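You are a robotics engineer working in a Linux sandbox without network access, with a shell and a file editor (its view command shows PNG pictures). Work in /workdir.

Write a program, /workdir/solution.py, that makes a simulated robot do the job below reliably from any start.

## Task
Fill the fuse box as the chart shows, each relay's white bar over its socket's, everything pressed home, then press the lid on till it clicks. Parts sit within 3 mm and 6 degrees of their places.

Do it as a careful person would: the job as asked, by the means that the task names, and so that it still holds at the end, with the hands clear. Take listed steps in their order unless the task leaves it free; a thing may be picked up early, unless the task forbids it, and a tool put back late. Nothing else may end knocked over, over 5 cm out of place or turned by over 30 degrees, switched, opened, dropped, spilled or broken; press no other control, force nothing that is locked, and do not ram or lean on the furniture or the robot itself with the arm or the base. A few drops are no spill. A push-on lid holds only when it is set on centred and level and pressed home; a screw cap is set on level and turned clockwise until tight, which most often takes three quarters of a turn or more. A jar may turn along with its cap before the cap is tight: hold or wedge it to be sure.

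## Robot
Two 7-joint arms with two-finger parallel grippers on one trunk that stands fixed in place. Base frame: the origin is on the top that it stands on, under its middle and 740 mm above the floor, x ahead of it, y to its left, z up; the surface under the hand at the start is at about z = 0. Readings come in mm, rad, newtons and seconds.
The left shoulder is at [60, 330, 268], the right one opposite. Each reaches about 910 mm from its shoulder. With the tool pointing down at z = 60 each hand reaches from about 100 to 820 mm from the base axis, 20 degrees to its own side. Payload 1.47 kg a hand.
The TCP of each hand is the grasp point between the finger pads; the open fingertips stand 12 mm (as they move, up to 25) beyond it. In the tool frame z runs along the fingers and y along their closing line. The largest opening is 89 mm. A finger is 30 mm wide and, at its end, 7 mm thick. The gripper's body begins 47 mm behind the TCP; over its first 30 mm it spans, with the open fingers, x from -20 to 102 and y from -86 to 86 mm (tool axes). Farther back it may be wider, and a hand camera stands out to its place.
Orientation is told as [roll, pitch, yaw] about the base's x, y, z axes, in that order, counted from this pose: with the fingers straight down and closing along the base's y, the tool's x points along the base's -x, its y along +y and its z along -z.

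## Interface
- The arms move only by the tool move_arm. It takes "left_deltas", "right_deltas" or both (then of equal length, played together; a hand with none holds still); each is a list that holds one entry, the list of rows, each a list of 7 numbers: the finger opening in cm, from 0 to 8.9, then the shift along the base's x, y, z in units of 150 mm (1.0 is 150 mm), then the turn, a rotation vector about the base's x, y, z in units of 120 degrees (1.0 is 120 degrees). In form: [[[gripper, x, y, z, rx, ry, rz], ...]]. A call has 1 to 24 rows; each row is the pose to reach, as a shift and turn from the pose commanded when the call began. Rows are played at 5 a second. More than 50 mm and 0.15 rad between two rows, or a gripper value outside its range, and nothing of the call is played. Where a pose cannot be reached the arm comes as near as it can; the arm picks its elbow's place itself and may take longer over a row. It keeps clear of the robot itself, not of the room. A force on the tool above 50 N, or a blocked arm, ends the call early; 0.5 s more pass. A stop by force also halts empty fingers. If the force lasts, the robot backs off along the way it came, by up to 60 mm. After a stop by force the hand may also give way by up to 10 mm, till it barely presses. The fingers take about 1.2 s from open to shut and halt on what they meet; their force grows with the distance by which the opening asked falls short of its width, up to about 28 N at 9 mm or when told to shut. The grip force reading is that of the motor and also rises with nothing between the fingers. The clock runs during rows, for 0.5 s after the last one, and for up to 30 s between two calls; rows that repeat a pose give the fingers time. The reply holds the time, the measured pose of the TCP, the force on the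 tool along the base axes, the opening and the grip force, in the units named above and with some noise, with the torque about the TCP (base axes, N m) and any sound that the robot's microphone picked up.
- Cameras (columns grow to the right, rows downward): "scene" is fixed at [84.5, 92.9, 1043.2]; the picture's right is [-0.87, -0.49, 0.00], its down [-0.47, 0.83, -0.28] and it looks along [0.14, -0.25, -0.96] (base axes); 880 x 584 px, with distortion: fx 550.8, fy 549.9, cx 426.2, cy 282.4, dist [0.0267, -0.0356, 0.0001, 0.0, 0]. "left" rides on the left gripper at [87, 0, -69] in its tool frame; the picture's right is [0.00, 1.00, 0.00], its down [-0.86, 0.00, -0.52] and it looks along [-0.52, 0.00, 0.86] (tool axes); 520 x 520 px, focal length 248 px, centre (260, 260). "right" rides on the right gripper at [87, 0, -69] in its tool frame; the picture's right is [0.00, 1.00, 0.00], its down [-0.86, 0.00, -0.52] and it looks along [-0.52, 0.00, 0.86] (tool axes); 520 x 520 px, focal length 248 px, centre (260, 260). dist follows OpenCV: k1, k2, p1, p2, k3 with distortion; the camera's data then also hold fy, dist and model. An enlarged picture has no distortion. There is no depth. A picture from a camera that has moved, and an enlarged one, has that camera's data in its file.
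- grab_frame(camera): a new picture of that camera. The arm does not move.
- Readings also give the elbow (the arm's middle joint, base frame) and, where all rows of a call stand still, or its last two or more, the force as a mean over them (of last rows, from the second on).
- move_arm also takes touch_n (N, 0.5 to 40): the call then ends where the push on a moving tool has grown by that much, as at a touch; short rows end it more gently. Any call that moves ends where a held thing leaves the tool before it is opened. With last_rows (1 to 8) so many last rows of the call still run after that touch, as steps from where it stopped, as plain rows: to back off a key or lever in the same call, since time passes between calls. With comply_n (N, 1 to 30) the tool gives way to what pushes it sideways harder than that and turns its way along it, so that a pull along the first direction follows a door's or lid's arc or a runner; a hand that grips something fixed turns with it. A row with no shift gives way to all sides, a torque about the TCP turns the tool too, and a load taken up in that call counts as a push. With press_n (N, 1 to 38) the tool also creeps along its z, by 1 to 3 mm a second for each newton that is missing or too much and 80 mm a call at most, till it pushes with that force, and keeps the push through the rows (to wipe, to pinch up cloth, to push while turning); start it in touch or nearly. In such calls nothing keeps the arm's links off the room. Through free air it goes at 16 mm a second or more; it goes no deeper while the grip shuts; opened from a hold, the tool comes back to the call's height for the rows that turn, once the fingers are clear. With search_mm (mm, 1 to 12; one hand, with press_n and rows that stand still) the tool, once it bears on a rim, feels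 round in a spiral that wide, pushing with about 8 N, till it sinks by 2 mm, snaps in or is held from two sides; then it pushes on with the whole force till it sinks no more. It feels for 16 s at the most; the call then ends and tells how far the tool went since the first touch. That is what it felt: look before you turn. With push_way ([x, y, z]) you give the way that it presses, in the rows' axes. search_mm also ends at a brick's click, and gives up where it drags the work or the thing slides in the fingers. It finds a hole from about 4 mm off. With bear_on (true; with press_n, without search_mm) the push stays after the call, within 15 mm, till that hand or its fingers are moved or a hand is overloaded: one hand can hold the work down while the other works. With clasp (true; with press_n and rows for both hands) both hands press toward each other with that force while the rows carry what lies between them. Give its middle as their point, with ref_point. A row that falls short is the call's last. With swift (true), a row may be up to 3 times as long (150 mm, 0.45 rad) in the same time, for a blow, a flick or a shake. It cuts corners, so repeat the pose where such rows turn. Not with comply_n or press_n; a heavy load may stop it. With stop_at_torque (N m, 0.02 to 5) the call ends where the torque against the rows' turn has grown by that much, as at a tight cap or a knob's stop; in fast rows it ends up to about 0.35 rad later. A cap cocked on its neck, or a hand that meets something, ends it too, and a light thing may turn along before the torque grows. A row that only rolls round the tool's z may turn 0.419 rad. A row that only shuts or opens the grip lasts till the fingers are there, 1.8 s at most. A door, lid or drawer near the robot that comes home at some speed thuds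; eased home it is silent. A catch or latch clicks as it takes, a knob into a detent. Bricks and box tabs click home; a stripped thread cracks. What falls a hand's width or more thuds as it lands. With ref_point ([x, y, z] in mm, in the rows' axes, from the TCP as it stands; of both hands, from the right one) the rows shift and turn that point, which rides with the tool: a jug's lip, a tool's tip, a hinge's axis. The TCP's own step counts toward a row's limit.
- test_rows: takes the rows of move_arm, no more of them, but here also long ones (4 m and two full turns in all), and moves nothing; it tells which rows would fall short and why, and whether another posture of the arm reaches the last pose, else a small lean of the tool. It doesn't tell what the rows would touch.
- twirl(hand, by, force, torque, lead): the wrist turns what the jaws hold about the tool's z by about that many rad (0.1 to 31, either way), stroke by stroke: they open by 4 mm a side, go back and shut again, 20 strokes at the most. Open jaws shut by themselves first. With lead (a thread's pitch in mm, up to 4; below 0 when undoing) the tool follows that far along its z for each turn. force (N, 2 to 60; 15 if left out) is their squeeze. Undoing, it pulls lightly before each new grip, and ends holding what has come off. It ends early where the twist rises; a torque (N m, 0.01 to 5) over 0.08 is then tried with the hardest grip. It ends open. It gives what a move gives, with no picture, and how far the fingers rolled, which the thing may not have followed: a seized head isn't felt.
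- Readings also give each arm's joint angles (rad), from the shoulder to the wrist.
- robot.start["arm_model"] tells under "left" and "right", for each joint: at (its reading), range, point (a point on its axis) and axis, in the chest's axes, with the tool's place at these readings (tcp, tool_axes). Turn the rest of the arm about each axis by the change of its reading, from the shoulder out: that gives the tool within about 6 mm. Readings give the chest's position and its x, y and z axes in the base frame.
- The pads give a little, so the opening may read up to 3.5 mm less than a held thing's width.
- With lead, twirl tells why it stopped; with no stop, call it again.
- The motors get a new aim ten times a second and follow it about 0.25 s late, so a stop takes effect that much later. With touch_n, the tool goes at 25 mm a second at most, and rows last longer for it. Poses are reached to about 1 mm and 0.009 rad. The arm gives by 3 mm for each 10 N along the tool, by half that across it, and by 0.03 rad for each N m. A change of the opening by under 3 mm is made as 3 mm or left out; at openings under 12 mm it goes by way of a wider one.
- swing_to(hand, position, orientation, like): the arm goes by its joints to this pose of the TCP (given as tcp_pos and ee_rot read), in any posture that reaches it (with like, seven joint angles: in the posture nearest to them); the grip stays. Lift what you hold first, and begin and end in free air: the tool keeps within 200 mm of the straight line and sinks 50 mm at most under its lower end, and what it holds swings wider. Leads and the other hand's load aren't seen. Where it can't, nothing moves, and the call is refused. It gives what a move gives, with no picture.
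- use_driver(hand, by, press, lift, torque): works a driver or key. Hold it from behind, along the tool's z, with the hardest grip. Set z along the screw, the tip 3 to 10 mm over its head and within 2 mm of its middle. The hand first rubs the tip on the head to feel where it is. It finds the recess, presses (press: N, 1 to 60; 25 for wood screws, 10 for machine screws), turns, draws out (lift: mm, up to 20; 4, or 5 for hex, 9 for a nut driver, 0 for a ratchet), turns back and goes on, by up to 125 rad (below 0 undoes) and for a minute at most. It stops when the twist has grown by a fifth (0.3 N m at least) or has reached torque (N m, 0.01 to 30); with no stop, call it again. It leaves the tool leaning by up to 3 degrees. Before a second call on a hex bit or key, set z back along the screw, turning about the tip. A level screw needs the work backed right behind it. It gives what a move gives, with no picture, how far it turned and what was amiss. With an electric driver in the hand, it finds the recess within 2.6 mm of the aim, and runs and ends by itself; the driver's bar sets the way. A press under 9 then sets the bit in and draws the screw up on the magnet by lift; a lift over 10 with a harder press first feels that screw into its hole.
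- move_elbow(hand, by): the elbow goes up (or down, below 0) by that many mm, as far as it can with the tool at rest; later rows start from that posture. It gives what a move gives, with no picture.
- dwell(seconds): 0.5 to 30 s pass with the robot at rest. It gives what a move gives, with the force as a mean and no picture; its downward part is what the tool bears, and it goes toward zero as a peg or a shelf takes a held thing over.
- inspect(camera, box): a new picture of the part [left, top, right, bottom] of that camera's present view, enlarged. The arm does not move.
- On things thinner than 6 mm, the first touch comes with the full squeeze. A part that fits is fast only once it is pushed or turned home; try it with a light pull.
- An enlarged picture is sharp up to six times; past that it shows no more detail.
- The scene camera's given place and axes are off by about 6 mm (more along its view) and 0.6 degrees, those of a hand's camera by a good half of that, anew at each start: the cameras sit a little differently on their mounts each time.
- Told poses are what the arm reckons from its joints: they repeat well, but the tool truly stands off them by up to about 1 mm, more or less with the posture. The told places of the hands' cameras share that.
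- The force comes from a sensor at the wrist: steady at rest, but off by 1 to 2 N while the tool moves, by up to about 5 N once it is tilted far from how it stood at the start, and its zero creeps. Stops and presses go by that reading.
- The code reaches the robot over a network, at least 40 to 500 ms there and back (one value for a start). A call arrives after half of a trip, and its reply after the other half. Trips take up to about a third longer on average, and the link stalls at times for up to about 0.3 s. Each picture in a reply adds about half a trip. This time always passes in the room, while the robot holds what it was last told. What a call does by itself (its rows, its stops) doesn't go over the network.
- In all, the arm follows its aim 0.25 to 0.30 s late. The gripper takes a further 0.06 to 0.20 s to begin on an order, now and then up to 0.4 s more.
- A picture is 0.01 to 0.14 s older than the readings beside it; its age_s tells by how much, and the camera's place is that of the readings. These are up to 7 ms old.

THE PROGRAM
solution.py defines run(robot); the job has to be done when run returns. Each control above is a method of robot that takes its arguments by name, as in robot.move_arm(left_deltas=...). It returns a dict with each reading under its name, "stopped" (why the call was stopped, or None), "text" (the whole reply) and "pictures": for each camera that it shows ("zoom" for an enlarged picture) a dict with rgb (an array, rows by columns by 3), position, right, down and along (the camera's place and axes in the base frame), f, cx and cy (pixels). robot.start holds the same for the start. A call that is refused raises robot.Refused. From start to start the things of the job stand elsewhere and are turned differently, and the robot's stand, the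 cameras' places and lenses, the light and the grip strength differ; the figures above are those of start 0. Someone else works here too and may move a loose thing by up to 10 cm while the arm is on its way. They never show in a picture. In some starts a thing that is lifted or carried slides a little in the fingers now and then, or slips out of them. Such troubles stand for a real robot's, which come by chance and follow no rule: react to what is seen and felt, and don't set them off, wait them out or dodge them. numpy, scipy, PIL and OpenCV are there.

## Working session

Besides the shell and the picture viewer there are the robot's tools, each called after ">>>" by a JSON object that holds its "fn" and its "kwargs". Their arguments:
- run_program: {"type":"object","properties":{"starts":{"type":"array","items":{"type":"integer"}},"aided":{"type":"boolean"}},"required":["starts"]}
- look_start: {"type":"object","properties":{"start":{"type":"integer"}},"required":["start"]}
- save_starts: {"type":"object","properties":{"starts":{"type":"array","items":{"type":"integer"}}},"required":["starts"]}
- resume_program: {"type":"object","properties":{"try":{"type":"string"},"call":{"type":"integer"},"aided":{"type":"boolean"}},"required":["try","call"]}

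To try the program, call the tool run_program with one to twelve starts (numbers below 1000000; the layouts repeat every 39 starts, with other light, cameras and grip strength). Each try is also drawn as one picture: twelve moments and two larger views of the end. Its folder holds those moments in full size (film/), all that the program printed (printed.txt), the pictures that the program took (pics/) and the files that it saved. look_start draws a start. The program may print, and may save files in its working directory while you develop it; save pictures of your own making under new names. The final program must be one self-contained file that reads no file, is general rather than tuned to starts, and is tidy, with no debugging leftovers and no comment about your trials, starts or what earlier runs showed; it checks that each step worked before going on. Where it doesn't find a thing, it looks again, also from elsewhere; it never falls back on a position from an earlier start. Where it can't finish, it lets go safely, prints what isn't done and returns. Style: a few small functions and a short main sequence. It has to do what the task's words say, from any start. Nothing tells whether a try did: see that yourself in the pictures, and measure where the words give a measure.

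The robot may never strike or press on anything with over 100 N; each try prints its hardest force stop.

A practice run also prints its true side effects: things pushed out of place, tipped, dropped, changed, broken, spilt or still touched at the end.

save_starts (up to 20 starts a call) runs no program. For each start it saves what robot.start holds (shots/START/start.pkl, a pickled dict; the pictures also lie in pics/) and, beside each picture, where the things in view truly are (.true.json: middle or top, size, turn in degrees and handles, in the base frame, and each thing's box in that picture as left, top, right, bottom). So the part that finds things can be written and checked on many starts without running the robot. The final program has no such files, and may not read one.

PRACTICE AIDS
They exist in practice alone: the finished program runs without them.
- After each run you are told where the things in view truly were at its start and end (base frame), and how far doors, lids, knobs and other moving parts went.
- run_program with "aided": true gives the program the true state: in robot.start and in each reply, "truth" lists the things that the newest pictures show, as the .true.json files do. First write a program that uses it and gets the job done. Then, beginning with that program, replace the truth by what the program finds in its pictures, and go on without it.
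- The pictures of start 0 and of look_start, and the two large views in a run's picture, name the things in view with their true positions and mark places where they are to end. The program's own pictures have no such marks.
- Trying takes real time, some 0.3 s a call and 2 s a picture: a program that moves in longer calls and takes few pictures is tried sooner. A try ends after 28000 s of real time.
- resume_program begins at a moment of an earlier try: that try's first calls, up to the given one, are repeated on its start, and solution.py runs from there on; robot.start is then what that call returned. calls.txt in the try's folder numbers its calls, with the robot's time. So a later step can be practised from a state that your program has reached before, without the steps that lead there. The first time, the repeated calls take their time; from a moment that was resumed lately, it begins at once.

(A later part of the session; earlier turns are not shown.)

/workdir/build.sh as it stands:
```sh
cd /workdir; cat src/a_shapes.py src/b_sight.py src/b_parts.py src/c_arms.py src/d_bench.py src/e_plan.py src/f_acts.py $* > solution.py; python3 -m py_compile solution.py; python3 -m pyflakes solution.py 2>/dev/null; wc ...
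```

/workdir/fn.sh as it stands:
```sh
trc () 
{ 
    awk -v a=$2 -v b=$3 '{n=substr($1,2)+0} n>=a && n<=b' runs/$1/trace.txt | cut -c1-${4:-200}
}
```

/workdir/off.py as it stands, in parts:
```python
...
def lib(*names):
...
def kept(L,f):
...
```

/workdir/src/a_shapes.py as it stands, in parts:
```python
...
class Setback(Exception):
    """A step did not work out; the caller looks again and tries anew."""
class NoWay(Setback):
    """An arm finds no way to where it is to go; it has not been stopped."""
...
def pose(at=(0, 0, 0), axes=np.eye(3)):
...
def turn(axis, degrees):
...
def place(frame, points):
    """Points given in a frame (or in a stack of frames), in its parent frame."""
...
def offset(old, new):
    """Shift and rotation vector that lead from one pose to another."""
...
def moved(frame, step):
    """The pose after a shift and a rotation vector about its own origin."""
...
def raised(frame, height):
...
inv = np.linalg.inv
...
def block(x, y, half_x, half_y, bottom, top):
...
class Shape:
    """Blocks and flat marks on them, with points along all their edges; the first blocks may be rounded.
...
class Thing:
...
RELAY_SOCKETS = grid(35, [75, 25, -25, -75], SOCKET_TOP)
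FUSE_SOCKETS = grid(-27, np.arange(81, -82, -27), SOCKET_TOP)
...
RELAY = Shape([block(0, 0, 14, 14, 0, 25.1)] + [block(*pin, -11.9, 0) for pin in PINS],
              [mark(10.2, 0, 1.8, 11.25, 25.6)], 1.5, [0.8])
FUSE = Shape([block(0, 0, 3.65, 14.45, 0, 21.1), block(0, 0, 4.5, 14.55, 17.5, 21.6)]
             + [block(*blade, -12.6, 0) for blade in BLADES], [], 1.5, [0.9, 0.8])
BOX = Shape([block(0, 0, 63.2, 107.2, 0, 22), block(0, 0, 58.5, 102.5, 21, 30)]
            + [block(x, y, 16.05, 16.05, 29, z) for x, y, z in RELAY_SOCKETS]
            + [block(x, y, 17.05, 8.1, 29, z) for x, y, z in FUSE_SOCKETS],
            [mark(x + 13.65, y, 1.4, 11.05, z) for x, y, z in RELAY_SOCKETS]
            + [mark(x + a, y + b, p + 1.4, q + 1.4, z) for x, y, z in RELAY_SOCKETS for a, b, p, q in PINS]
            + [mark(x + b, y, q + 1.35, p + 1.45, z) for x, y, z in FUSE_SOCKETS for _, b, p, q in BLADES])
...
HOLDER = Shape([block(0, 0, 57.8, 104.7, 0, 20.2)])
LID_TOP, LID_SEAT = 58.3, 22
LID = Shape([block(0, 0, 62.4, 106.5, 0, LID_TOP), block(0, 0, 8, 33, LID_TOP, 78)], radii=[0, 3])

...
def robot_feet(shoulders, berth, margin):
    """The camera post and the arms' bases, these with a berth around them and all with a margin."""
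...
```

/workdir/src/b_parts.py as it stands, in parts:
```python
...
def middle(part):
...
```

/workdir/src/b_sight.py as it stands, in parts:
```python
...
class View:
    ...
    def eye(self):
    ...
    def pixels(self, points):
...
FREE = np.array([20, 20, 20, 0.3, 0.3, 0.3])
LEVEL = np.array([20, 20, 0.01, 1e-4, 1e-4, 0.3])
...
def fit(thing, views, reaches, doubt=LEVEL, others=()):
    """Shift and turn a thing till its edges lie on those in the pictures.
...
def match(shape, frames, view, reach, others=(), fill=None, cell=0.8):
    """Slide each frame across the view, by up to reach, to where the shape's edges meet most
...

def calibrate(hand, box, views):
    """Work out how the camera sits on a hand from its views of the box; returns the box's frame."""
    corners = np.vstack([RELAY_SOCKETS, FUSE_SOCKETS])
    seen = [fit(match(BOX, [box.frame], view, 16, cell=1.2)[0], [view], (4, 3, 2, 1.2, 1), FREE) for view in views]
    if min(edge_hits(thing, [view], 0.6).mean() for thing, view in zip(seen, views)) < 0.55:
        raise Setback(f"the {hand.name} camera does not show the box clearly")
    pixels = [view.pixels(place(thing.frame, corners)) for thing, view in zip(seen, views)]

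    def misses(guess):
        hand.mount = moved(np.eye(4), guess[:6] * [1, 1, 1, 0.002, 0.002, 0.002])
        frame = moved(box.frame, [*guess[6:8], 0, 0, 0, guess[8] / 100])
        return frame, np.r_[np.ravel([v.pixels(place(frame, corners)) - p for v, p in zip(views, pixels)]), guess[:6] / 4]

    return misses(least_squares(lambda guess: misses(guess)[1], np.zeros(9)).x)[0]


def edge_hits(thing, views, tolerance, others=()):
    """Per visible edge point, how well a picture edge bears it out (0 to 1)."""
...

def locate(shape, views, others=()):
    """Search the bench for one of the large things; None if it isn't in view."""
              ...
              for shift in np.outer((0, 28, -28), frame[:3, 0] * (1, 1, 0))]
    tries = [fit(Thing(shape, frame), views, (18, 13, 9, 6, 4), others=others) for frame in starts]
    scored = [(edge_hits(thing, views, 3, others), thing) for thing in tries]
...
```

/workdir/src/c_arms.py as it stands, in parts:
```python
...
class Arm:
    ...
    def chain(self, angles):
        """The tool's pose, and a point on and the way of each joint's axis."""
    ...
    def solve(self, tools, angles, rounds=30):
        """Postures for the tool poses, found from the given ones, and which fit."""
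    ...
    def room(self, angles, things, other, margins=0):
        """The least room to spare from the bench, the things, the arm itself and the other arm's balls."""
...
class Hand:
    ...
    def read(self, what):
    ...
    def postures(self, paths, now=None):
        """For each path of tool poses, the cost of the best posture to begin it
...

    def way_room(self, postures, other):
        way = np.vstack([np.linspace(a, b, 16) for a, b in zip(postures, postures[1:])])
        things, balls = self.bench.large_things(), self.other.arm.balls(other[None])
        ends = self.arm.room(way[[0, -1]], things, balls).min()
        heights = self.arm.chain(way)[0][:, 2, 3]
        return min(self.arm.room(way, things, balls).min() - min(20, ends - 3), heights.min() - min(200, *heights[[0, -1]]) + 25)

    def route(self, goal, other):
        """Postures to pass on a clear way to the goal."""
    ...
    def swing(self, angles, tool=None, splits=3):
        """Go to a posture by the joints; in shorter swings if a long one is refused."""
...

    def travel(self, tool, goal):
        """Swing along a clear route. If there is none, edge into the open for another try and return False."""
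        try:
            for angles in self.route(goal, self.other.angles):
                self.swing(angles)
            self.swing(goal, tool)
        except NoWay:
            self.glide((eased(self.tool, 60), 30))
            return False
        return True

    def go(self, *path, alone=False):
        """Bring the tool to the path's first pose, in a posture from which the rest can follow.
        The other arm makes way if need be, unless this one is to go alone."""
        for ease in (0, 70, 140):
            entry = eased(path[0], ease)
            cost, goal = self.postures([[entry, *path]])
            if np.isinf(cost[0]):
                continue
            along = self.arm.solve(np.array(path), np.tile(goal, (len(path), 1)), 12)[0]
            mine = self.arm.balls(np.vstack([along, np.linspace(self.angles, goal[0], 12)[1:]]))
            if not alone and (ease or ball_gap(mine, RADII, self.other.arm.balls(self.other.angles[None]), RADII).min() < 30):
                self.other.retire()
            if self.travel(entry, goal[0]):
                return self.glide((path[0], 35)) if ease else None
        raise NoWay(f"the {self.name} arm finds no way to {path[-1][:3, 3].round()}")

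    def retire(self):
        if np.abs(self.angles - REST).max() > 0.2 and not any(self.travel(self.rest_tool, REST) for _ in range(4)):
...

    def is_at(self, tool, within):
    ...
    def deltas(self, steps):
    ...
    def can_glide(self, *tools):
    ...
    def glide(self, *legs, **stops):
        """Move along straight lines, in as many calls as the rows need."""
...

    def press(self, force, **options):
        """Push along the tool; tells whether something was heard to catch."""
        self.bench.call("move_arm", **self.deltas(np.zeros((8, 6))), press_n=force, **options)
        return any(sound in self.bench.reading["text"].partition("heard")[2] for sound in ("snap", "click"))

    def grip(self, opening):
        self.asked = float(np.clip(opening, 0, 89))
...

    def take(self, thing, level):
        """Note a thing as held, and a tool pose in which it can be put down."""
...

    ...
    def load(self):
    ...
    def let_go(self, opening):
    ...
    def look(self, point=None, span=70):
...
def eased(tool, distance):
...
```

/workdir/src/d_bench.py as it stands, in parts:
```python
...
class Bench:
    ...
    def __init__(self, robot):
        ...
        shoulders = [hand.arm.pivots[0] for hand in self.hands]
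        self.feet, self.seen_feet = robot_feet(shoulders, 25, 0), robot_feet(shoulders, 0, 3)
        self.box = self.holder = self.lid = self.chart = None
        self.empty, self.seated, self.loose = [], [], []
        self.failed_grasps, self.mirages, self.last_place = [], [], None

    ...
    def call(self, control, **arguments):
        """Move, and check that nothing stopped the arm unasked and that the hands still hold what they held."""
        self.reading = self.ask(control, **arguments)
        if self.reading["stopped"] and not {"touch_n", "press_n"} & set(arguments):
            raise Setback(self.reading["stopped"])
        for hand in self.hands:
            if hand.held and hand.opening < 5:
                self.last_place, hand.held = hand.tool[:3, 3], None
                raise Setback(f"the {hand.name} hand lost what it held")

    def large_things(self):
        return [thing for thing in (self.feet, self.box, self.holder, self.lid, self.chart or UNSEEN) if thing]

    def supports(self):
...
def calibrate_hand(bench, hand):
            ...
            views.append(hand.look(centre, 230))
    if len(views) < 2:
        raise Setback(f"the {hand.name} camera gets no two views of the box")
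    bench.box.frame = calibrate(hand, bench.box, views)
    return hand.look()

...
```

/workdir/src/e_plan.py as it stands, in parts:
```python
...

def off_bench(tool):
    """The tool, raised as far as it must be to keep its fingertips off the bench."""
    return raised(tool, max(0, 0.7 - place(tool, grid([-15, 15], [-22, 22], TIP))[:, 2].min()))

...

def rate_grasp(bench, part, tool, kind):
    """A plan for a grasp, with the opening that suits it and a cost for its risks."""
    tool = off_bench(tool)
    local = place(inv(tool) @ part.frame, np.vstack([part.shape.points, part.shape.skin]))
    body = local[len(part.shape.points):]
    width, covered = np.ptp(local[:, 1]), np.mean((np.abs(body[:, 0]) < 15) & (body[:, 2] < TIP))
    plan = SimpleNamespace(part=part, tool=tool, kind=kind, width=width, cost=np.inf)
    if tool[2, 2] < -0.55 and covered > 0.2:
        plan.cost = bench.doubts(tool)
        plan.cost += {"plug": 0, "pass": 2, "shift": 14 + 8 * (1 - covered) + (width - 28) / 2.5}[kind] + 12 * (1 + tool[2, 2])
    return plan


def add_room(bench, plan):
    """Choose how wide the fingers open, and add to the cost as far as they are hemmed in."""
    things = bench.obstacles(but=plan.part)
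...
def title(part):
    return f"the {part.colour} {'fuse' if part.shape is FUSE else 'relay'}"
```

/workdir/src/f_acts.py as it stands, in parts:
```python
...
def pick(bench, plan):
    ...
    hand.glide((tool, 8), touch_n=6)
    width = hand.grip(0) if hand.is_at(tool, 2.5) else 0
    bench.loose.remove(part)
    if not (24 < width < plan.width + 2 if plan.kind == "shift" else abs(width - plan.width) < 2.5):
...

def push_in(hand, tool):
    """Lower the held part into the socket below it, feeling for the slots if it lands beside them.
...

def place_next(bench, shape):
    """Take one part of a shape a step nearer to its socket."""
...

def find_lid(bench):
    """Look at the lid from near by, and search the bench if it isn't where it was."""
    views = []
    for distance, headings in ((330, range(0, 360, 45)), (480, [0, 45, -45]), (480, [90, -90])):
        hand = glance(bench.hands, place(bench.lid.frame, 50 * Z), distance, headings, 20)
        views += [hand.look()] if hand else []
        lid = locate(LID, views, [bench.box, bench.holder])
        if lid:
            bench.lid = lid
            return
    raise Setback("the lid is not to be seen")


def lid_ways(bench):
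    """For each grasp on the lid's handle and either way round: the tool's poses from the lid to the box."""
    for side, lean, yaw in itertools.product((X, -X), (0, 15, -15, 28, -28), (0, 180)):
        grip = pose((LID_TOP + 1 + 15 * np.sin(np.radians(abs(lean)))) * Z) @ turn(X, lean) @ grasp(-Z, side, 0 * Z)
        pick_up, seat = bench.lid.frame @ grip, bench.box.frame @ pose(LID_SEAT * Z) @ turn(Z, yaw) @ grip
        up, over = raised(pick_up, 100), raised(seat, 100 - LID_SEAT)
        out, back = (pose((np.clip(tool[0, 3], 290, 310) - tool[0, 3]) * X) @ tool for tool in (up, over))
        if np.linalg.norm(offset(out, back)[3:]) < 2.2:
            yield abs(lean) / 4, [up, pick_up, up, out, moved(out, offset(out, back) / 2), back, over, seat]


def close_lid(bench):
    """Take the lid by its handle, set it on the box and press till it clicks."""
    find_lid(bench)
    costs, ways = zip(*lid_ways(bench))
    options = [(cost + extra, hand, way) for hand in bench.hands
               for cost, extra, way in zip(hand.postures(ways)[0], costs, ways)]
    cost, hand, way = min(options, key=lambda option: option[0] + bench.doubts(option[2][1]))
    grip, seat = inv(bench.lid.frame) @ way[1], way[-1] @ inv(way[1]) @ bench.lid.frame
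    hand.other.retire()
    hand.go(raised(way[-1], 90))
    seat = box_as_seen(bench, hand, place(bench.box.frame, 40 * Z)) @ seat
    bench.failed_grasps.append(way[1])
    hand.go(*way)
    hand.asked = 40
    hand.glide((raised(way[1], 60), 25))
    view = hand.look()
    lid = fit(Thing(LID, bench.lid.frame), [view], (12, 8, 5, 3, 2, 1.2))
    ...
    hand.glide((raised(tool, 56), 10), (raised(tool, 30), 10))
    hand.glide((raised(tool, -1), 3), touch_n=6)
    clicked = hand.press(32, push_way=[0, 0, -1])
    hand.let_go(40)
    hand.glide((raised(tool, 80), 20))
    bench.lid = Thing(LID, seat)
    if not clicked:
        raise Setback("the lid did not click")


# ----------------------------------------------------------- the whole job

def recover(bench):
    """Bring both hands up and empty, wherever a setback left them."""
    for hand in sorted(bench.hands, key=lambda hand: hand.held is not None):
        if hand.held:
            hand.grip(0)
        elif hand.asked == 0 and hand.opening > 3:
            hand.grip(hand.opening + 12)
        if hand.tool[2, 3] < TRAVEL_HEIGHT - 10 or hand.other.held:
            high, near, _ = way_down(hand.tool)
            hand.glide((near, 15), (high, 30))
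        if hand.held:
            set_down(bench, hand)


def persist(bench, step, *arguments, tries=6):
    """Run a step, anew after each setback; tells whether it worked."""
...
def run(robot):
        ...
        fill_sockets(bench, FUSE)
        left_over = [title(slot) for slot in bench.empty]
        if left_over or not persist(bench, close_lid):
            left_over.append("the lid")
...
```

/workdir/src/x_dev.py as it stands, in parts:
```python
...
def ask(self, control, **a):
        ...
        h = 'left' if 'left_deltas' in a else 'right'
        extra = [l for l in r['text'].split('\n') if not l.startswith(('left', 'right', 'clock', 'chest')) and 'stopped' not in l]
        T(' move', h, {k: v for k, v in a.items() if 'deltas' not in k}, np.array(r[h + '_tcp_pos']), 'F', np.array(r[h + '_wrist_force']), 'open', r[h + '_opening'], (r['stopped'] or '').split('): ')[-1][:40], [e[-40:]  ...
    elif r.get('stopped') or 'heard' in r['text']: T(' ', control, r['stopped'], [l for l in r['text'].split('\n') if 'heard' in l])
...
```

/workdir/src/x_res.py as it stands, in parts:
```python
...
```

View /workdir/v/a.jpg

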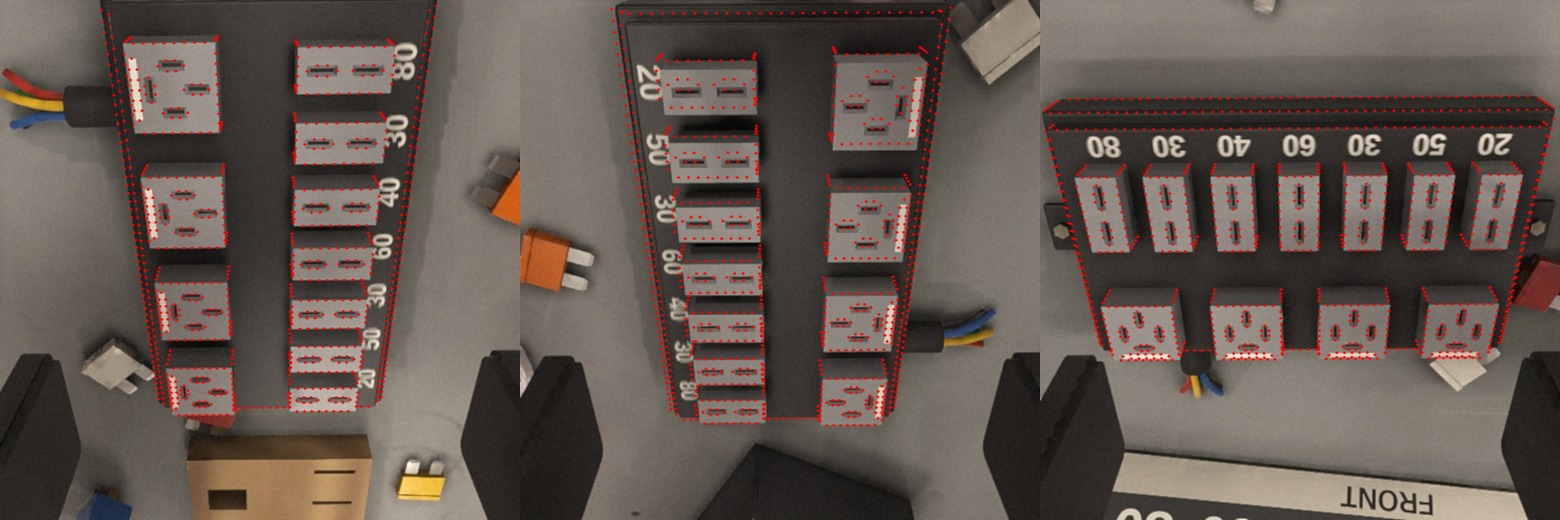

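```bash
cd /workdir && python3 - <<'E'
s=open('src/b_sight.py').read()
old=s[s.index("def calibrate("):s.index("    def misses(guess)")]
new='''def calibrate(hand, box, views):
    """Work out how the camera sits on a hand from its views of the box; returns the box's frame."""
    corners, sightings = np.vstack([RELAY_SOCKETS, FUSE_SOCKETS]), []
    for view in views:
        frames = [pose(depth * view.eye[:3, 2]) @ box.frame @ turn(Z, yaw) for depth in range(-12, 13, 4) for yaw in (-1.5, 0, 1.5)]
        tries = [fit(lead, [view], (3, 2, 1.2, 1), FREE) for lead in match(BOX, frames, view, 16, cell=1.2)[:4]]
        hits = [edge_hits(thing, [view], 0.6).mean() for thing in tries]
        if max(hits) > 0.6:
            sightings.append((view, view.pixels(place(tries[np.argmax(hits)].frame, corners))))
    if len(sightings) < 2:
        raise Setback(f"the {hand.name} camera gets no two clear views of the box")

'''
s=s.replace(old,new).replace("for v, p in zip(views, pixels)]","for v, p in sightings]")
open('src/b_sight.py','w').write(s)

s=open('src/d_bench.py').read()
s=s.replace('''    if len(views) < 2:
        raise Setback(f"the {hand.name} camera gets no two views of the box")
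''','')
s=s.replace("robot_feet(shoulders, 25, 0)","robot_feet(shoulders, 30, 0)")
s=s.replace("self.failed_grasps, self.mirages, self.last_place = [], [], None","self.failed_grasps, self.mirages, self.last_place, self.clicked = [], [], None, False")
s=s.replace('''        self.reading = self.ask(control, **arguments)
''','''        self.reading = self.ask(control, **arguments)
        self.clicked |= any(sound in self.reading["text"].partition("heard")[2] for sound in ("snap", "click"))
''')
open('src/d_bench.py','w').write(s)

s=open('src/c_arms.py').read()
old=s[s.index("    def travel("):s.index("    def retire(")]
new='''    def travel(self, tool, goal):
        """Swing along a clear route. If there is none, edge into the open for another try and return False."""
        try:
            for angles in self.route(goal, self.other.angles):
                self.swing(angles)
            self.swing(goal, tool)
        except NoWay:
            away = eased(self.tool, 60)
            if self.way_room([self.angles, self.arm.solve(away[None], self.angles[None])[0][0]], self.other.angles, 1) > 0:
                self.glide((away, 30))
            return False
        return True

    def go(self, *path, alone=False):
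        """Bring the tool to the path's first pose, in a posture from which the rest can follow.
        The other arm makes way first, unless this one is to go alone."""
        for ease in (0, 70, 140):
            entry = eased(path[0], ease)
            cost, goal = self.postures([[entry, *path]])
            if np.isinf(cost[0]):
                continue
            if not alone:
                self.other.retire()
            if self.travel(entry, goal[0]):
                return self.glide((path[0], 35)) if ease else None
        raise NoWay(f"the {self.name} arm finds no way to {path[-1][:3, 3].round()}")

'''
s=s.replace(old,new)
s=s.replace('''    def way_room(self, postures, other):
''','''    def way_room(self, postures, other, ends=2):
        """Above zero if the way through the postures is clear, or hardly tighter than at its ends (or at its start)."""
''').replace('''        ends = self.arm.room(way[[0, -1]], things, balls).min()
        heights = self.arm.chain(way)[0][:, 2, 3]
        return min(self.arm.room(way, things, balls).min() - min(20, ends - 3), heights.min() - min(200, *heights[[0, -1]]) + 25)
''','''        rooms, heights = self.arm.room(way, things, balls), self.arm.chain(way)[0][:, 2, 3]
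        return min(rooms.min() - min(23, *rooms[[0, -1][:ends]]) + 3, heights.min() - min(200, *heights[[0, -1]]) + 25)
''')
old=s[s.index("    def press("):s.index("    def grip(")]
new='''    def press(self, force, **options):
        """Push along the tool. Unless told otherwise it gives way sideways, so that the push is straight."""
        self.bench.call("move_arm", **self.deltas(np.zeros((8, 6))), press_n=force, **options or {"comply_n": 1.5})

'''
s=s.replace(old,new)
open('src/c_arms.py','w').write(s)

s=open('src/e_plan.py').read()
old=s[s.index("def rate_grasp"):s.index("def add_room")]
new='''def rate_grasp(bench, part, tool, kind):
    """A plan for a grasp, with a cost for its risks. Its bite is how far the pads reach past what they touch first."""
    tool = off_bench(tool, -0.2 if kind == "shift" else 0.7)
    local = place(inv(tool) @ part.frame, np.vstack([part.shape.points, part.shape.skin]))
    depths, across = np.minimum(15 - np.abs(local[:, 0]), TIP - local[:, 2]), local[:, 1]
    width, covered = np.ptp(across), np.mean(depths[len(part.shape.points):] > 0)
    bite = min(depths[side * across > (side * across).max() - 1.2].max() for side in (1, -1))
    plan = SimpleNamespace(part=part, tool=tool, kind=kind, width=width, cost=np.inf)
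    if tool[2, 2] < -0.55 and covered > 0.2 and bite > 1.5:
        plan.cost = bench.doubts(tool) + 12 * (1 + tool[2, 2]) + 1.5 * max(0, 5 - bite)
        plan.cost += {"plug": 0, "pass": 2, "shift": 14 + 8 * (1 - covered) + (width - 28) / 2.5}[kind]
    return plan


'''
s=s.replace(old,new).replace('''def off_bench(tool):
    """The tool, raised as far as it must be to keep its fingertips off the bench."""
    return raised(tool, max(0, 0.7 - place''','''def off_bench(tool, gap=0.7):
    """The tool, raised as far as it must be to keep its fingertips off the bench."""
    return raised(tool, max(0, gap - place''')
open('src/e_plan.py','w').write(s)

s=open('src/f_acts.py').read()
old=s[s.index("def push_in"):s.index("def place_next")]
new='''def push_in(bench, hand, tool):
    """Press the held thing onto its seat below, feeling for the way in if it lands on a rim."""
    bench.clicked = False
    hand.press(12)
    if hand.tool[2, 3] - tool[2, 3] > 7.5:
        hand.press(20, search_mm=4.5)
    if not bench.clicked and hand.tool[2, 3] - tool[2, 3] > 7.5:
        raise Setback(f"{title(hand.held)} did not go onto its seat")
    if not bench.clicked:
        hand.press(30 if hand.held.shape is LID else 23)


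def press_home(bench, hand, slot):
    """Press on the part in a socket with shut fingers, and feel whether it is all the way in."""
    home = nearest(head_grasps(slot, slot.shape.high[:, 2].max()), hand.tool)
    hand.grip(0)
    for force in (28, 36):
        hand.glide((raised(home, 12), 15))
        hand.glide((raised(home, -4), 3), touch_n=5)
        if hand.tool[2, 3] < home[2, 3] - 2.5:
            break
        hand.press(force)
        if bench.clicked or hand.tool[2, 3] < home[2, 3] + 1.2:
            return hand.glide((raised(home, 30), 15))
    raise Setback(f"{title(slot)} is not home in its socket")


def plug_in(bench, hand):
    """Set the held part into its socket and press it home."""
    slot, tool = line_up(bench, hand)
    hand.glide((raised(tool, 28), 10), (raised(tool, 14), 5))
    push_in(bench, hand, tool)
    bench.last_place = middle(slot)
    hand.let_go(round(hand.opening + 9))
    hand.glide((raised(tool, 45), 15))
    if not bench.clicked:
        press_home(bench, hand, slot)
    bench.empty.remove(slot)
    bench.seated.append(slot)
    hand.glide((way_down(tool)[0], 30))


'''
s=s.replace(old,new)
s=s.replace('''    hand.glide((raised(tool, -1), 3), touch_n=6)
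    clicked = hand.press(32, push_way=[0, 0, -1])
''','''    hand.glide((raised(tool, -1), 3), touch_n=6)
    push_in(bench, hand, tool)
''').replace("    if not clicked:\n","    if not bench.clicked:\n")
s=s.replace('''    width = hand.grip(0) if hand.is_at(tool, 2.5) else 0
''','''    width = 0
    if hand.is_at(tool, 2.5):
        width = hand.pinch(plan.width) if plan.kind == "shift" else hand.grip(0)
''')
s=s.replace('''        if hand.held:
            hand.grip(0)
        elif hand.asked == 0 and hand.opening > 3:''','''        if hand.held:
            hand.grip(hand.opening - 5)
        elif hand.opening > hand.asked + 3:''')
open('src/f_acts.py','w').write(s)
s=open('src/c_arms.py').read()
s=s.replace('''    def take(self''','''    def pinch(self, width):
        """Shut step by step till the fingers hold something lightly."""
        for opening in np.arange(width - 4, 18, -3.5):
            if self.grip(opening) > opening + 2.5:
                break
        return self.opening

    def take(self''')
open('src/c_arms.py','w').write(s)
s=open('src/e_plan.py').read()
s=s.replace('''    return f"the {part.colour} {'fuse' if part.shape is FUSE else 'relay'}"''','''    return {FUSE: f"the {part.colour} fuse", RELAY: f"the {part.colour} relay", LID: "the lid"}[part.shape]''')
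open('src/e_plan.py','w').write(s)
E
grep -n "push_way\|lean" src/f_acts.py | head; grep -n "grip(o\|o == 0" src/x_dev.py
```

```text
106:    lean = np.degrees(np.arccos(np.clip(-held.frame[2, 2], -1, 1))) / 2
108:        offer = turn(Z, heading) @ turn(X, -giver.side * lean) @ turn(Z, yaw) @ DOWN
248:    for side, lean, yaw in itertools.product((X, -X), (0, 15, -15, 28, -28), (0, 180)):
249:        grip = pose((LID_TOP + 1 + 15 * np.sin(np.radians(abs(lean)))) * Z) @ turn(X, lean) @ grasp(-Z, side, 0 * Z)
254:            yield abs(lean) / 4, [up, pick_up, up, out, moved(out, offset(out, back) / 2), back, over, seat]
75:    if o == 0: T(' grip', self.name, r, self.read('finger_force'), self.read('wrist_force'))
```

```bash
cd /workdir && python3 - <<'E'
s=open('src/c_arms.py').read()
s=s.replace('''        """Push along the tool. Unless told otherwise it gives way sideways, so that the push is straight."""
        self.bench.call("move_arm", **self.deltas(np.zeros((8, 6))), press_n=force, **options or {"comply_n": 1.5})
''','''        """Push down. Unless told otherwise the tool gives way sideways, so that the push is straight."""
        self.bench.call("move_arm", **self.deltas(np.zeros((8, 6))), press_n=force, push_way=[0, 0, -1],
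                        **options or {"comply_n": 1.5})
''')
open('src/c_arms.py','w').write(s)
s=open('src/d_bench.py').read()
old=s[s.index('        if self.reading["stopped"] and not'):s.index("    def large_things")]
s=s.replace(old,'''        for hand in self.hands:
            if hand.held and hand.opening < hand.asked + 1.5:
                lost, self.last_place, hand.held = hand.held, hand.tool[:3, 3], None
                raise Setback(f"{title(lost)} slipped from the {hand.name} hand")
        if self.reading["stopped"] and not {"touch_n", "press_n"} & set(arguments):
            raise Setback(self.reading["stopped"])

''')
open('src/d_bench.py','w').write(s)
s=open('src/b_sight.py').read()
s=s.replace("def locate(shape, views, others=()):","def locate(shape, views, others=(), doubt=LEVEL):").replace("(18, 13, 9, 6, 4), others=others)","(18, 13, 9, 6, 4), doubt, others)")
open('src/b_sight.py','w').write(s)
s=open('src/f_acts.py').read()
old=s[s.index("def find_lid"):s.index("# ----------------------------------------------------------- the whole job")]
new='''def find_lid(bench):
    """Look for the lid where it was last, on the bench or else on top of something; then farther afield."""
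    spot = bench.lid.frame[:3, 3] if bench.last_place is None else bench.last_place
    for distance, headings in ((340, range(0, 360, 45)), (480, [0, 45, -45]), (480, [90, -90])):
        hand = glance(bench.hands, (*spot[:2], 50), distance, headings, 20)
        views = [hand.look()] if hand else []
        lids = [lid for lid in (locate(LID, views), locate(LID, views, doubt=FREE)) if lid]
        hits = [edge_hits(lid, views, 2).mean() for lid in lids]
        if max(hits, default=0) > 0.55:
            bench.lid, bench.last_place = lids[int(hits[-1] > hits[0] + 0.1)], None
            return
    raise Setback("the lid is not to be seen")


def lid_way(start, end):
    """The tool's poses from one place of the lid to another, over the relays and well before the robot."""
    up, over = (raised(tool, max(185 - tool[2, 3], 65)) for tool in (start, end))
    out, back = (pose((np.clip(tool[0, 3], 290, 310) - tool[0, 3]) * X) @ tool for tool in (up, over))
    return [up, start, up, out, moved(out, offset(out, back) / 2), back, over, end]


def plan_lid(bench):
    """The hand that is to take the lid, its grasp on the handle and the lid's seat on the box."""
    options = []
    for side, lean, yaw in itertools.product((X, -X), (0, 15, -15, 28, -28), (0, 180)):
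        grip = pose((LID_TOP + 2 + 15 * np.sin(np.radians(abs(lean)))) * Z) @ turn(X, lean) @ grasp(-Z, side, 0 * Z)
        seat = bench.box.frame @ pose(LID_SEAT * Z) @ turn(Z, yaw)
        if np.linalg.norm(offset(bench.lid.frame, seat)[3:]) < 2.2:
            options.append((grip, seat, abs(lean) / 4 + bench.doubts(bench.lid.frame @ grip)))
    ways = [lid_way(bench.lid.frame @ grip, seat @ grip) for grip, seat, _ in options]
    costs = np.array([hand.postures(ways)[0] for hand in bench.hands]) + [cost for _, _, cost in options]
    side, best = np.unravel_index(costs.argmin(), costs.shape)
    return bench.hands[side], *options[best][:2]


def take_lid(bench, hand, grip, seat):
    way = lid_way(bench.lid.frame @ grip, seat @ grip)
    bench.failed_grasps.append(way[1])
    hand.go(*way)
    hand.asked = 40
    hand.glide((raised(way[1], 60), 25))
    views = [hand.look()]
    lid = fit(Thing(LID, bench.lid.frame), views, (12, 8, 5, 3, 2, 1.2), FREE)
    tool = lid.frame @ grip
    if edge_hits(lid, views, 2).mean() < 0.6 or not hand.can_glide(*lid_way(tool, seat @ grip)[1:]):
        raise Setback("the lid can't be taken where it was seen")
    hand.glide((raised(tool, 35), 20))
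    hand.glide((tool, 8), touch_n=6)
    if not hand.is_at(tool, 3) or abs(hand.grip(0) - 16) > 3:
        raise Setback("the fingers missed the lid's handle")
    hand.take(lid, hand.tool)
    bench.failed_grasps.pop()


def carry_lid(hand, tool):
    hand.glide(*((stop, 25) for stop in lid_way(hand.tool, tool)[2:-1]), (raised(tool, 58), 15))


def put_lid_back(hand):
    carry_lid(hand, hand.level)
    hand.glide((raised(hand.level, -3), 5), touch_n=4)
    hand.let_go(40)
    hand.glide((raised(hand.tool, 80), 20))


def close_lid(bench):
    """Take the lid by its handle, set it on the box and press till it clicks."""
    find_lid(bench)
    hand, grip, seat = plan_lid(bench)
    hand.go(raised(seat @ grip, 100))
    seat = box_as_seen(bench, hand, place(bench.box.frame, 40 * Z)) @ seat
    take_lid(bench, hand, grip, seat)
    carry_lid(hand, seat @ grip)
    hand.take(fit(hand.load, [hand.look()], (12, 8, 5, 3, 2, 1.2), FREE), hand.level)
    tool = seat @ inv(hand.held.frame)
    hand.glide((raised(tool, 56), 10), (raised(tool, 25), 10))
    hand.glide((raised(tool, 2), 3), touch_n=6)
    push_in(bench, hand, tool)
    if not bench.clicked:
        hand.press(38)
    if not bench.clicked:
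        raise Setback("the lid did not click")
    bench.lid = Thing(LID, seat)
    hand.let_go(40)
    hand.glide((raised(tool, 80), 20))


'''
s=s.replace(old,new)
old=s[s.index("def recover"):s.index("def persist")]
new='''def recover(bench):
    """Bring both hands up and empty, wherever a setback left them."""
    for hand in sorted(bench.hands, key=lambda hand: hand.held is not None):
        if hand.held and hand.held.shape is LID:
            put_lid_back(hand)
        if not hand.held and hand.opening > hand.asked + 2:
            hand.grip(hand.opening + 12)
        if hand.tool[2, 3] < TRAVEL_HEIGHT - 10 or hand.other.held:
            high, near, _ = way_down(hand.tool)
            hand.glide((near, 15), (high, 30))
        if hand.held:
            set_down(bench, hand)


'''
s=s.replace(old,new)
s=s.replace('''        left_over = [title(slot) for slot in bench.empty]
''','''        left_over, bench.last_place = [title(slot) for slot in bench.empty], None
''')
open('src/f_acts.py','w').write(s)
s=open('src/x_dev.py').read()
s=s.replace("    if o == 0: T(","    if o == 0 or r > o + 2: T(").replace("and 'stopped' not in l]","and 'stopped' not in l and 'stops so' not in l]").replace("if 'deltas' not in k}","if 'deltas' not in k and k != 'push_way'}")
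open('src/x_dev.py','w').write(s)
E
cat > t20.py <<'E'
from off import *
L=lib('a_shapes','b_sight')
K=[kept(L,f) for f in sorted(glob.glob('runs/01[345]*/k*.pkl')) if 'lid' in pickle.load(open(f,'rb'))]
K=[(k,v) for k,v in K if abs(k['lid'][2,3])<0.5 and L.edge_hits(L.Thing(L.LID,k['lid']),[v],1.5).mean()>0.7]
for hx,hy,top in ((62.4,106.5,58.3),(62.5,106.5,58),(63,107,58),(62,106,58),(62,106,58.3)):
    S=L.Shape([L.block(0,0,hx,hy,0,top),L.block(0,0,8,33,top,78)],radii=[0,3])
    R=[L.fit(L.Thing(S,k['lid']),[v],(3,2,1.2,1),L.FREE) for k,v in K]
    z=np.array([r.frame[2,3] for r in R]); print(hx,hy,top,len(z),z.mean().round(2),z.std().round(2),np.mean([L.edge_hits(r,[v],0.6).mean() for r,(k,v) in zip(R,K)]).round(3),np.degrees([np.arccos(r.frame[2,2]) for r in R]).max().round(2))
E
python3 t20.py; sh build.sh src/x_dev.py
```

```text
62.4 106.5 58.3 18 -1.02 0.35 0.786 1.09
62.5 106.5 58 18 -0.89 0.33 0.775 0.98
63 107 58 18 -2.02 0.31 0.755 1.02
62 106 58 18 0.18 0.33 0.779 0.98
62 106 58.3 18 -0.12 0.32 0.781 1.0
1634 solution.py
```

```bash
cd /workdir && sed -i 's/LID_TOP, LID_SEAT = 58.3, 22/LID_TOP, LID_SEAT = 58, 22/; s/block(0, 0, 62.4, 106.5, 0, LID_TOP)/block(0, 0, 62, 106, 0, LID_TOP)/' src/a_shapes.py && sh build.sh src/x_dev.py
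```

```text
1634 solution.py
```

>>> {"fn": "run_program", "kwargs": {"starts": [2,3,9,11,19,29], "aided": true}}

```text
start 2: the program ran to its end; ended at 945 s after 487 calls; force stops 0; side effects: none; picture: runs/019_start2/film.png
truly, at the start (base frame, mm): yellow blade fuse middle [377.0, 73.0, 4.0], turned -173.0 degrees; red blade fuse middle [90.0, 151.0, 4.0], turned 47.0 degrees; green blade fuse middle [148.0, 51.0, 4.0], turned 126.0 degrees; blue blade fuse middle [385.0, -93.0, 4.0], turned 133.0 degrees; orange blade fuse middle [159.0, -216.0, 4.0], turned 37.0 degrees; green blade fuse middle [186.0, 33.0, 4.0], turned 108.0 degrees; white blade fuse middle [113.0, 213.0, 4.0], turned -16.0 degrees; lamp relay middle [339.0, 264.0, 19.0], turned -179.0 degrees; flasher relay middle [330.0, 2.0, 14.0], turned 72.0 degrees; lamp relay middle [381.0, -212.0, 14.0], turned 27.0 degrees; horn relay middle [414.0, 225.0, 19.0], turned 44.0 degrees; fuse box lid middle [272.0, -497.0, 39.0], turned -144.0 degrees; black wire spool middle [715.0, 190.0, 35.0], turned 90.0 degrees; fuse chart middle [571.0, -175.0, 133.0], turned -100.0 degrees; yellow wire spool middle [735.0, 300.0, 35.0], turned 90.0 degrees; red wire spool middle [720.0, 410.0, 35.0], turned 90.0 degrees
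truly, at the end (base frame, mm): yellow blade fuse middle [245.0, -59.0, 50.0], turned -90.0 degrees; red blade fuse middle [245.0, -86.0, 50.0], turned 90.0 degrees; green blade fuse middle [245.0, -113.0, 50.0], turned 90.0 degrees; blue blade fuse middle [245.0, -140.0, 50.0], turned 90.0 degrees; orange blade fuse middle [245.0, -167.0, 50.0], turned -90.0 degrees; green blade fuse middle [245.0, -194.0, 50.0], turned -90.0 degrees; white blade fuse middle [245.0, -221.0, 50.0], turned 90.0 degrees; lamp relay middle [307.0, -65.0, 54.0], turned -91.0 degrees; flasher relay middle [307.0, -115.0, 53.0], turned -90.0 degrees; lamp relay middle [307.0, -165.0, 53.0], turned -90.0 degrees; horn relay middle [307.0, -214.0, 54.0], turned -90.0 degrees; fuse box lid middle [272.0, -140.0, 61.0], turned -90.0 degrees; notebook middle [660.0, 780.0, 7.0], turned -102.0 degrees; torch middle [700.0, -660.0, 22.0], turned -40.0 degrees
Setback: the black relay looks different each time
Setback: the black relay slipped from the left hand
The box is filled and closed.
real 1252 cpu 119

start 3: the program ran to its end; ended at 697 s after 395 calls; force stops 0; side effects: none; picture: runs/019_start3/film.png
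truly, at the start (base frame, mm): yellow blade fuse middle [464.0, -154.0, 4.0], turned 139.0 degrees; red blade fuse middle [371.0, 10.0, 4.0], turned -149.0 degrees; green blade fuse middle [36.0, 102.0, 4.0], turned -22.0 degrees; blue blade fuse middle [168.0, 196.0, 4.0], turned -155.0 degrees; orange blade fuse middle [353.0, -84.0, 4.0], turned -77.0 degrees; green blade fuse middle [464.0, 151.0, 4.0], turned -3.0 degrees; white blade fuse middle [122.0, -58.0, 4.0], turned -179.0 degrees; lamp relay middle [176.0, 257.0, 19.0], turned -25.0 degrees; flasher relay middle [352.0, 70.0, 19.0], turned 134.0 degrees; lamp relay middle [355.0, 255.0, 19.0], turned 176.0 degrees; horn relay middle [393.0, -90.0, 14.0], turned -72.0 degrees; fuse box lid middle [248.0, -385.0, 39.0], turned -9.0 degrees; fuse chart middle [623.0, -180.0, 133.0], turned -91.0 degrees; insulating tape middle [710.0, -500.0, 10.0], turned -90.0 degrees; black wire spool middle [715.0, 190.0, 35.0], turned 90.0 degrees; yellow wire spool middle [735.0, 300.0, 35.0], turned 90.0 degrees
truly, at the end (base frame, mm): yellow blade fuse middle [245.0, -59.0, 50.0], turned -90.0 degrees; red blade fuse middle [245.0, -86.0, 50.0], turned 90.0 degrees; green blade fuse middle [245.0, -194.0, 50.0], turned -90.0 degrees; blue blade fuse middle [245.0, -140.0, 50.0], turned 90.0 degrees; orange blade fuse middle [245.0, -167.0, 50.0], turned 90.0 degrees; green blade fuse middle [245.0, -113.0, 50.0], turned 90.0 degrees; white blade fuse middle [245.0, -221.0, 50.0], turned 90.0 degrees; lamp relay middle [307.0, -165.0, 53.0], turned -89.0 degrees; flasher relay middle [307.0, -115.0, 54.0], turned -90.0 degrees; lamp relay middle [307.0, -64.0, 54.0], turned -90.0 degrees; horn relay middle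 [307.0, -215.0, 53.0], turned -90.0 degrees; fuse box lid middle [272.0, -140.0, 61.0], turned -90.0 degrees; notebook middle [660.0, 780.0, 7.0], turned -102.0 degrees; torch middle [700.0, -660.0, 22.0], turned -40.0 degrees
The box is filled and closed.
real 978 cpu 77

start 9: the program ran to its end; ended at 1219 s after 571 calls; force stops 0; side effects: none; picture: runs/019_start9/film.png
truly, at the start (base frame, mm): yellow blade fuse middle [168.0, -43.0, 4.0], turned 86.0 degrees; red blade fuse middle [309.0, -105.0, 4.0], turned 71.0 degrees; green blade fuse middle [426.0, 114.0, 4.0], turned -65.0 degrees; blue blade fuse middle [190.0, 47.0, 4.0], turned -94.0 degrees; orange blade fuse middle [154.0, -256.0, 4.0], turned 158.0 degrees; green blade fuse middle [55.0, 67.0, 4.0], turned 14.0 degrees; white blade fuse middle [360.0, -143.0, 4.0], turned 132.0 degrees; lamp relay middle [92.0, -168.0, 19.0], turned -154.0 degrees; flasher relay middle [221.0, 218.0, 19.0], turned -150.0 degrees; lamp relay middle [97.0, 144.0, 19.0], turned 20.0 degrees; horn relay middle [386.0, -21.0, 19.0], turned 52.0 degrees; fuse box lid middle [256.0, -520.0, 39.0], turned -119.0 degrees; fuse chart middle [563.0, -197.0, 133.0], turned -100.0 degrees; black wire spool middle [715.0, 90.0, 35.0], turned 90.0 degrees; yellow wire spool middle [735.0, 200.0, 35.0], turned 90.0 degrees; red wire spool middle [720.0, 310.0, 35.0], turned 90.0 degrees
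truly, at the end (base frame, mm): yellow blade fuse middle [245.0, -159.0, 50.0], turned -90.0 degrees; red blade fuse middle [309.0, -105.0, 4.0], turned 71.0 degrees; green blade fuse middle [245.0, -213.0, 50.0], turned 90.0 degrees; blue blade fuse middle [245.0, -240.0, 50.0], turned 90.0 degrees; orange blade fuse middle [245.0, -267.0, 50.0], turned 90.0 degrees; green blade fuse middle [245.0, -294.0, 50.0], turned 90.0 degrees; white blade fuse middle [245.0, -321.0, 50.0], turned -90.0 degrees; lamp relay middle [307.0, -164.0, 54.0], turned -90.0 degrees; flasher relay middle [307.0, -215.0, 54.0], turned -90.0 degrees; lamp relay middle [307.0, -265.0, 53.0], turned -90.0 degrees; horn relay middle [307.0, -314.0, 54.0], turned -90.0 degrees; fuse box lid middle [256.0, -520.0, 39.0], turned -119.0 degrees; notebook middle [660.0, 680.0, 7.0], turned -102.0 degrees; torch middle [700.0, -760.0, 22.0], turned -40.0 degrees; insulating tape middle [710.0, -600.0, 10.0], turned -90.0 degrees; brush set carton middle [140.0, 770.0, 10.0], turned 7.0 degrees
Setback: the fingers got no proper hold of the green fuse
Setback: the fingers got no proper hold of the red fuse
Setback: the fingers got no proper hold of the red fuse
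Setback: the red fuse looks different each time
Setback: the red fuse looks different each time
Setback: the red fuse looks different each time
Setback: the red fuse looks different each time
Setback: the red fuse looks different each time
Not done: the red fuse, the lid
real 1638 cpu 283

start 11: the program ran to its end; ended at 1084 s after 493 calls; force stops 0; side effects: none; picture: runs/019_start11/film.png
truly, at the start (base frame, mm): yellow blade fuse middle [399.0, -75.0, 4.0], turned -107.0 degrees; red blade fuse middle [112.0, -188.0, 4.0], turned 80.0 degrees; green blade fuse middle [495.0, 90.0, 4.0], turned 142.0 degrees; blue blade fuse middle [172.0, 65.0, 4.0], turned 75.0 degrees; orange blade fuse middle [65.0, -94.0, 4.0], turned -22.0 degrees; green blade fuse middle [309.0, -67.0, 4.0], turned 6.0 degrees; white blade fuse middle [274.0, 85.0, 24.0], turned -19.0 degrees; lamp relay middle [422.0, 33.0, 19.0], turned -4.0 degrees; flasher relay middle [77.0, 75.0, 19.0], turned -51.0 degrees; lamp relay middle [423.0, -268.0, 14.0], turned 81.0 degrees; horn relay middle [247.0, -56.0, 19.0], turned 152.0 degrees; fuse box lid middle [327.0, -472.0, 39.0], turned 127.0 degrees; fuse chart middle [581.0, -212.0, 133.0], turned -83.0 degrees; black wire spool middle [715.0, 140.0, 35.0], turned 90.0 degrees
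truly, at the end (base frame, mm): yellow blade fuse middle [245.0, -109.0, 50.0], turned 90.0 degrees; red blade fuse middle [245.0, -136.0, 50.0], turned 90.0 degrees; green blade fuse middle [245.0, -163.0, 50.0], turned 90.0 degrees; blue blade fuse middle [245.0, -190.0, 50.0], turned -90.0 degrees; orange blade fuse middle [245.0, -217.0, 50.0], turned 90.0 degrees; green blade fuse middle [245.0, -244.0, 50.0], turned 90.0 degrees; white blade fuse middle [245.0, -271.0, 50.0], turned -90.0 degrees; lamp relay middle [307.0, -115.0, 53.0], turned -90.0 degrees; flasher relay middle [307.0, -165.0, 53.0], turned -90.0 degrees; lamp relay middle [307.0, -214.0, 53.0], turned -90.0 degrees; horn relay middle [307.0, -264.0, 54.0], turned -90.0 degrees; fuse box lid middle [272.0, -190.0, 61.0], turned 90.0 degrees; notebook middle [660.0, 730.0, 7.0], turned -102.0 degrees; torch middle [700.0, -710.0, 22.0], turned -40.0 degrees
Setback: the blue relay looks different each time
Setback: the blue relay looks different each time
Setback: the blue relay looks different each time
Setback: the blue relay looks different each time
Setback: the fingers got no proper hold of the red fuse
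The box is filled and closed.
real 1408 cpu 171

start 19: the program ran to its end; ended at 805 s after 415 calls; force stops 0; side effects: none; picture: runs/019_start19/film.png
truly, at the start (base frame, mm): yellow blade fuse middle [398.0, -161.0, 4.0], turned -25.0 degrees; red blade fuse middle [463.0, 211.0, 4.0], turned 66.0 degrees; green blade fuse middle [180.0, -7.0, 4.0], turned 101.0 degrees; blue blade fuse middle [63.0, 103.0, 4.0], turned -56.0 degrees; orange blade fuse middle [93.0, -45.0, 4.0], turned -29.0 degrees; green blade fuse middle [168.0, 140.0, 4.0], turned 115.0 degrees; white blade fuse middle [455.0, 146.0, 4.0], turned -176.0 degrees; lamp relay middle [135.0, 261.0, 19.0], turned 120.0 degrees; flasher relay middle [124.0, 45.0, 19.0], turned -159.0 degrees; lamp relay middle [383.0, -60.0, 19.0], turned 69.0 degrees; horn relay middle [278.0, -3.0, 16.0], turned 90.0 degrees; fuse box lid middle [268.0, -504.0, 39.0], turned 126.0 degrees; fuse chart middle [574.0, -212.0, 133.0], turned -84.0 degrees; black wire spool middle [715.0, 190.0, 35.0], turned 90.0 degrees; yellow wire spool middle [735.0, 300.0, 35.0], turned 90.0 degrees; red wire spool middle [720.0, 410.0, 35.0], turned 90.0 degrees
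truly, at the end (base frame, mm): yellow blade fuse middle [245.0, -59.0, 50.0], turned 90.0 degrees; red blade fuse middle [245.0, -86.0, 50.0], turned -90.0 degrees; green blade fuse middle [245.0, -113.0, 50.0], turned 90.0 degrees; blue blade fuse middle [245.0, -140.0, 50.0], turned 90.0 degrees; orange blade fuse middle [245.0, -167.0, 50.0], turned -90.0 degrees; green blade fuse middle [245.0, -194.0, 50.0], turned 90.0 degrees; white blade fuse middle [245.0, -221.0, 50.0], turned 90.0 degrees; lamp relay middle [307.0, -165.0, 53.0], turned -90.0 degrees; flasher relay middle [307.0, -115.0, 53.0], turned -90.0 degrees; lamp relay middle [307.0, -65.0, 53.0], turned -90.0 degrees; horn relay middle [307.0, -214.0, 54.0], turned -90.0 degrees; fuse box lid middle [272.0, -140.0, 61.0], turned 90.0 degrees; notebook middle [660.0, 780.0, 7.0], turned -102.0 degrees; torch middle [700.0, -660.0, 22.0], turned -40.0 degrees
The box is filled and closed.
real 1167 cpu 156

start 29: the program ran to its end; ended at 723 s after 407 calls; force stops 0; side effects: none; picture: runs/019_start29/film.png
truly, at the start (base frame, mm): yellow blade fuse middle [367.0, -163.0, 4.0], turned -93.0 degrees; red blade fuse middle [411.0, 195.0, 4.0], turned 172.0 degrees; green blade fuse middle [383.0, 12.0, 4.0], turned 56.0 degrees; blue blade fuse middle [111.0, -177.0, 4.0], turned -139.0 degrees; orange blade fuse middle [159.0, 82.0, 4.0], turned -8.0 degrees; green blade fuse middle [469.0, 88.0, 4.0], turned 156.0 degrees; lamp relay middle [163.0, -29.0, 14.0], turned 168.0 degrees; flasher relay middle [121.0, 180.0, 19.0], turned 141.0 degrees; lamp relay middle [298.0, -6.0, 19.0], turned -73.0 degrees; horn relay middle [412.0, -51.0, 19.0], turned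 147.0 degrees; fuse box lid middle [286.0, -400.0, 39.0], turned -70.0 degrees; fuse chart middle [573.0, -211.0, 133.0], turned -76.0 degrees
truly, at the end (base frame, mm): yellow blade fuse middle [245.0, -59.0, 50.0], turned 90.0 degrees; red blade fuse middle [245.0, -86.0, 50.0], turned -90.0 degrees; green blade fuse middle [245.0, -113.0, 50.0], turned -90.0 degrees; blue blade fuse middle [245.0, -140.0, 50.0], turned -90.0 degrees; orange blade fuse middle [245.0, -167.0, 50.0], turned 90.0 degrees; green blade fuse middle [245.0, -194.0, 50.0], turned -90.0 degrees; white blade fuse middle [245.0, -221.0, 50.0], turned 90.0 degrees; lamp relay middle [307.0, -165.0, 53.0], turned -90.0 degrees; flasher relay middle [306.0, -115.0, 54.0], turned -90.0 degrees; lamp relay middle [307.0, -65.0, 53.0], turned -90.0 degrees; horn relay middle [307.0, -215.0, 53.0], turned -90.0 degrees; fuse box lid middle [272.0, -140.0, 61.0], turned -90.0 degrees; torch middle [700.0, -660.0, 22.0], turned -40.0 degrees
Setback: the fingers got no proper hold of the red fuse
The box is filled and closed.
real 1047 cpu 107
```

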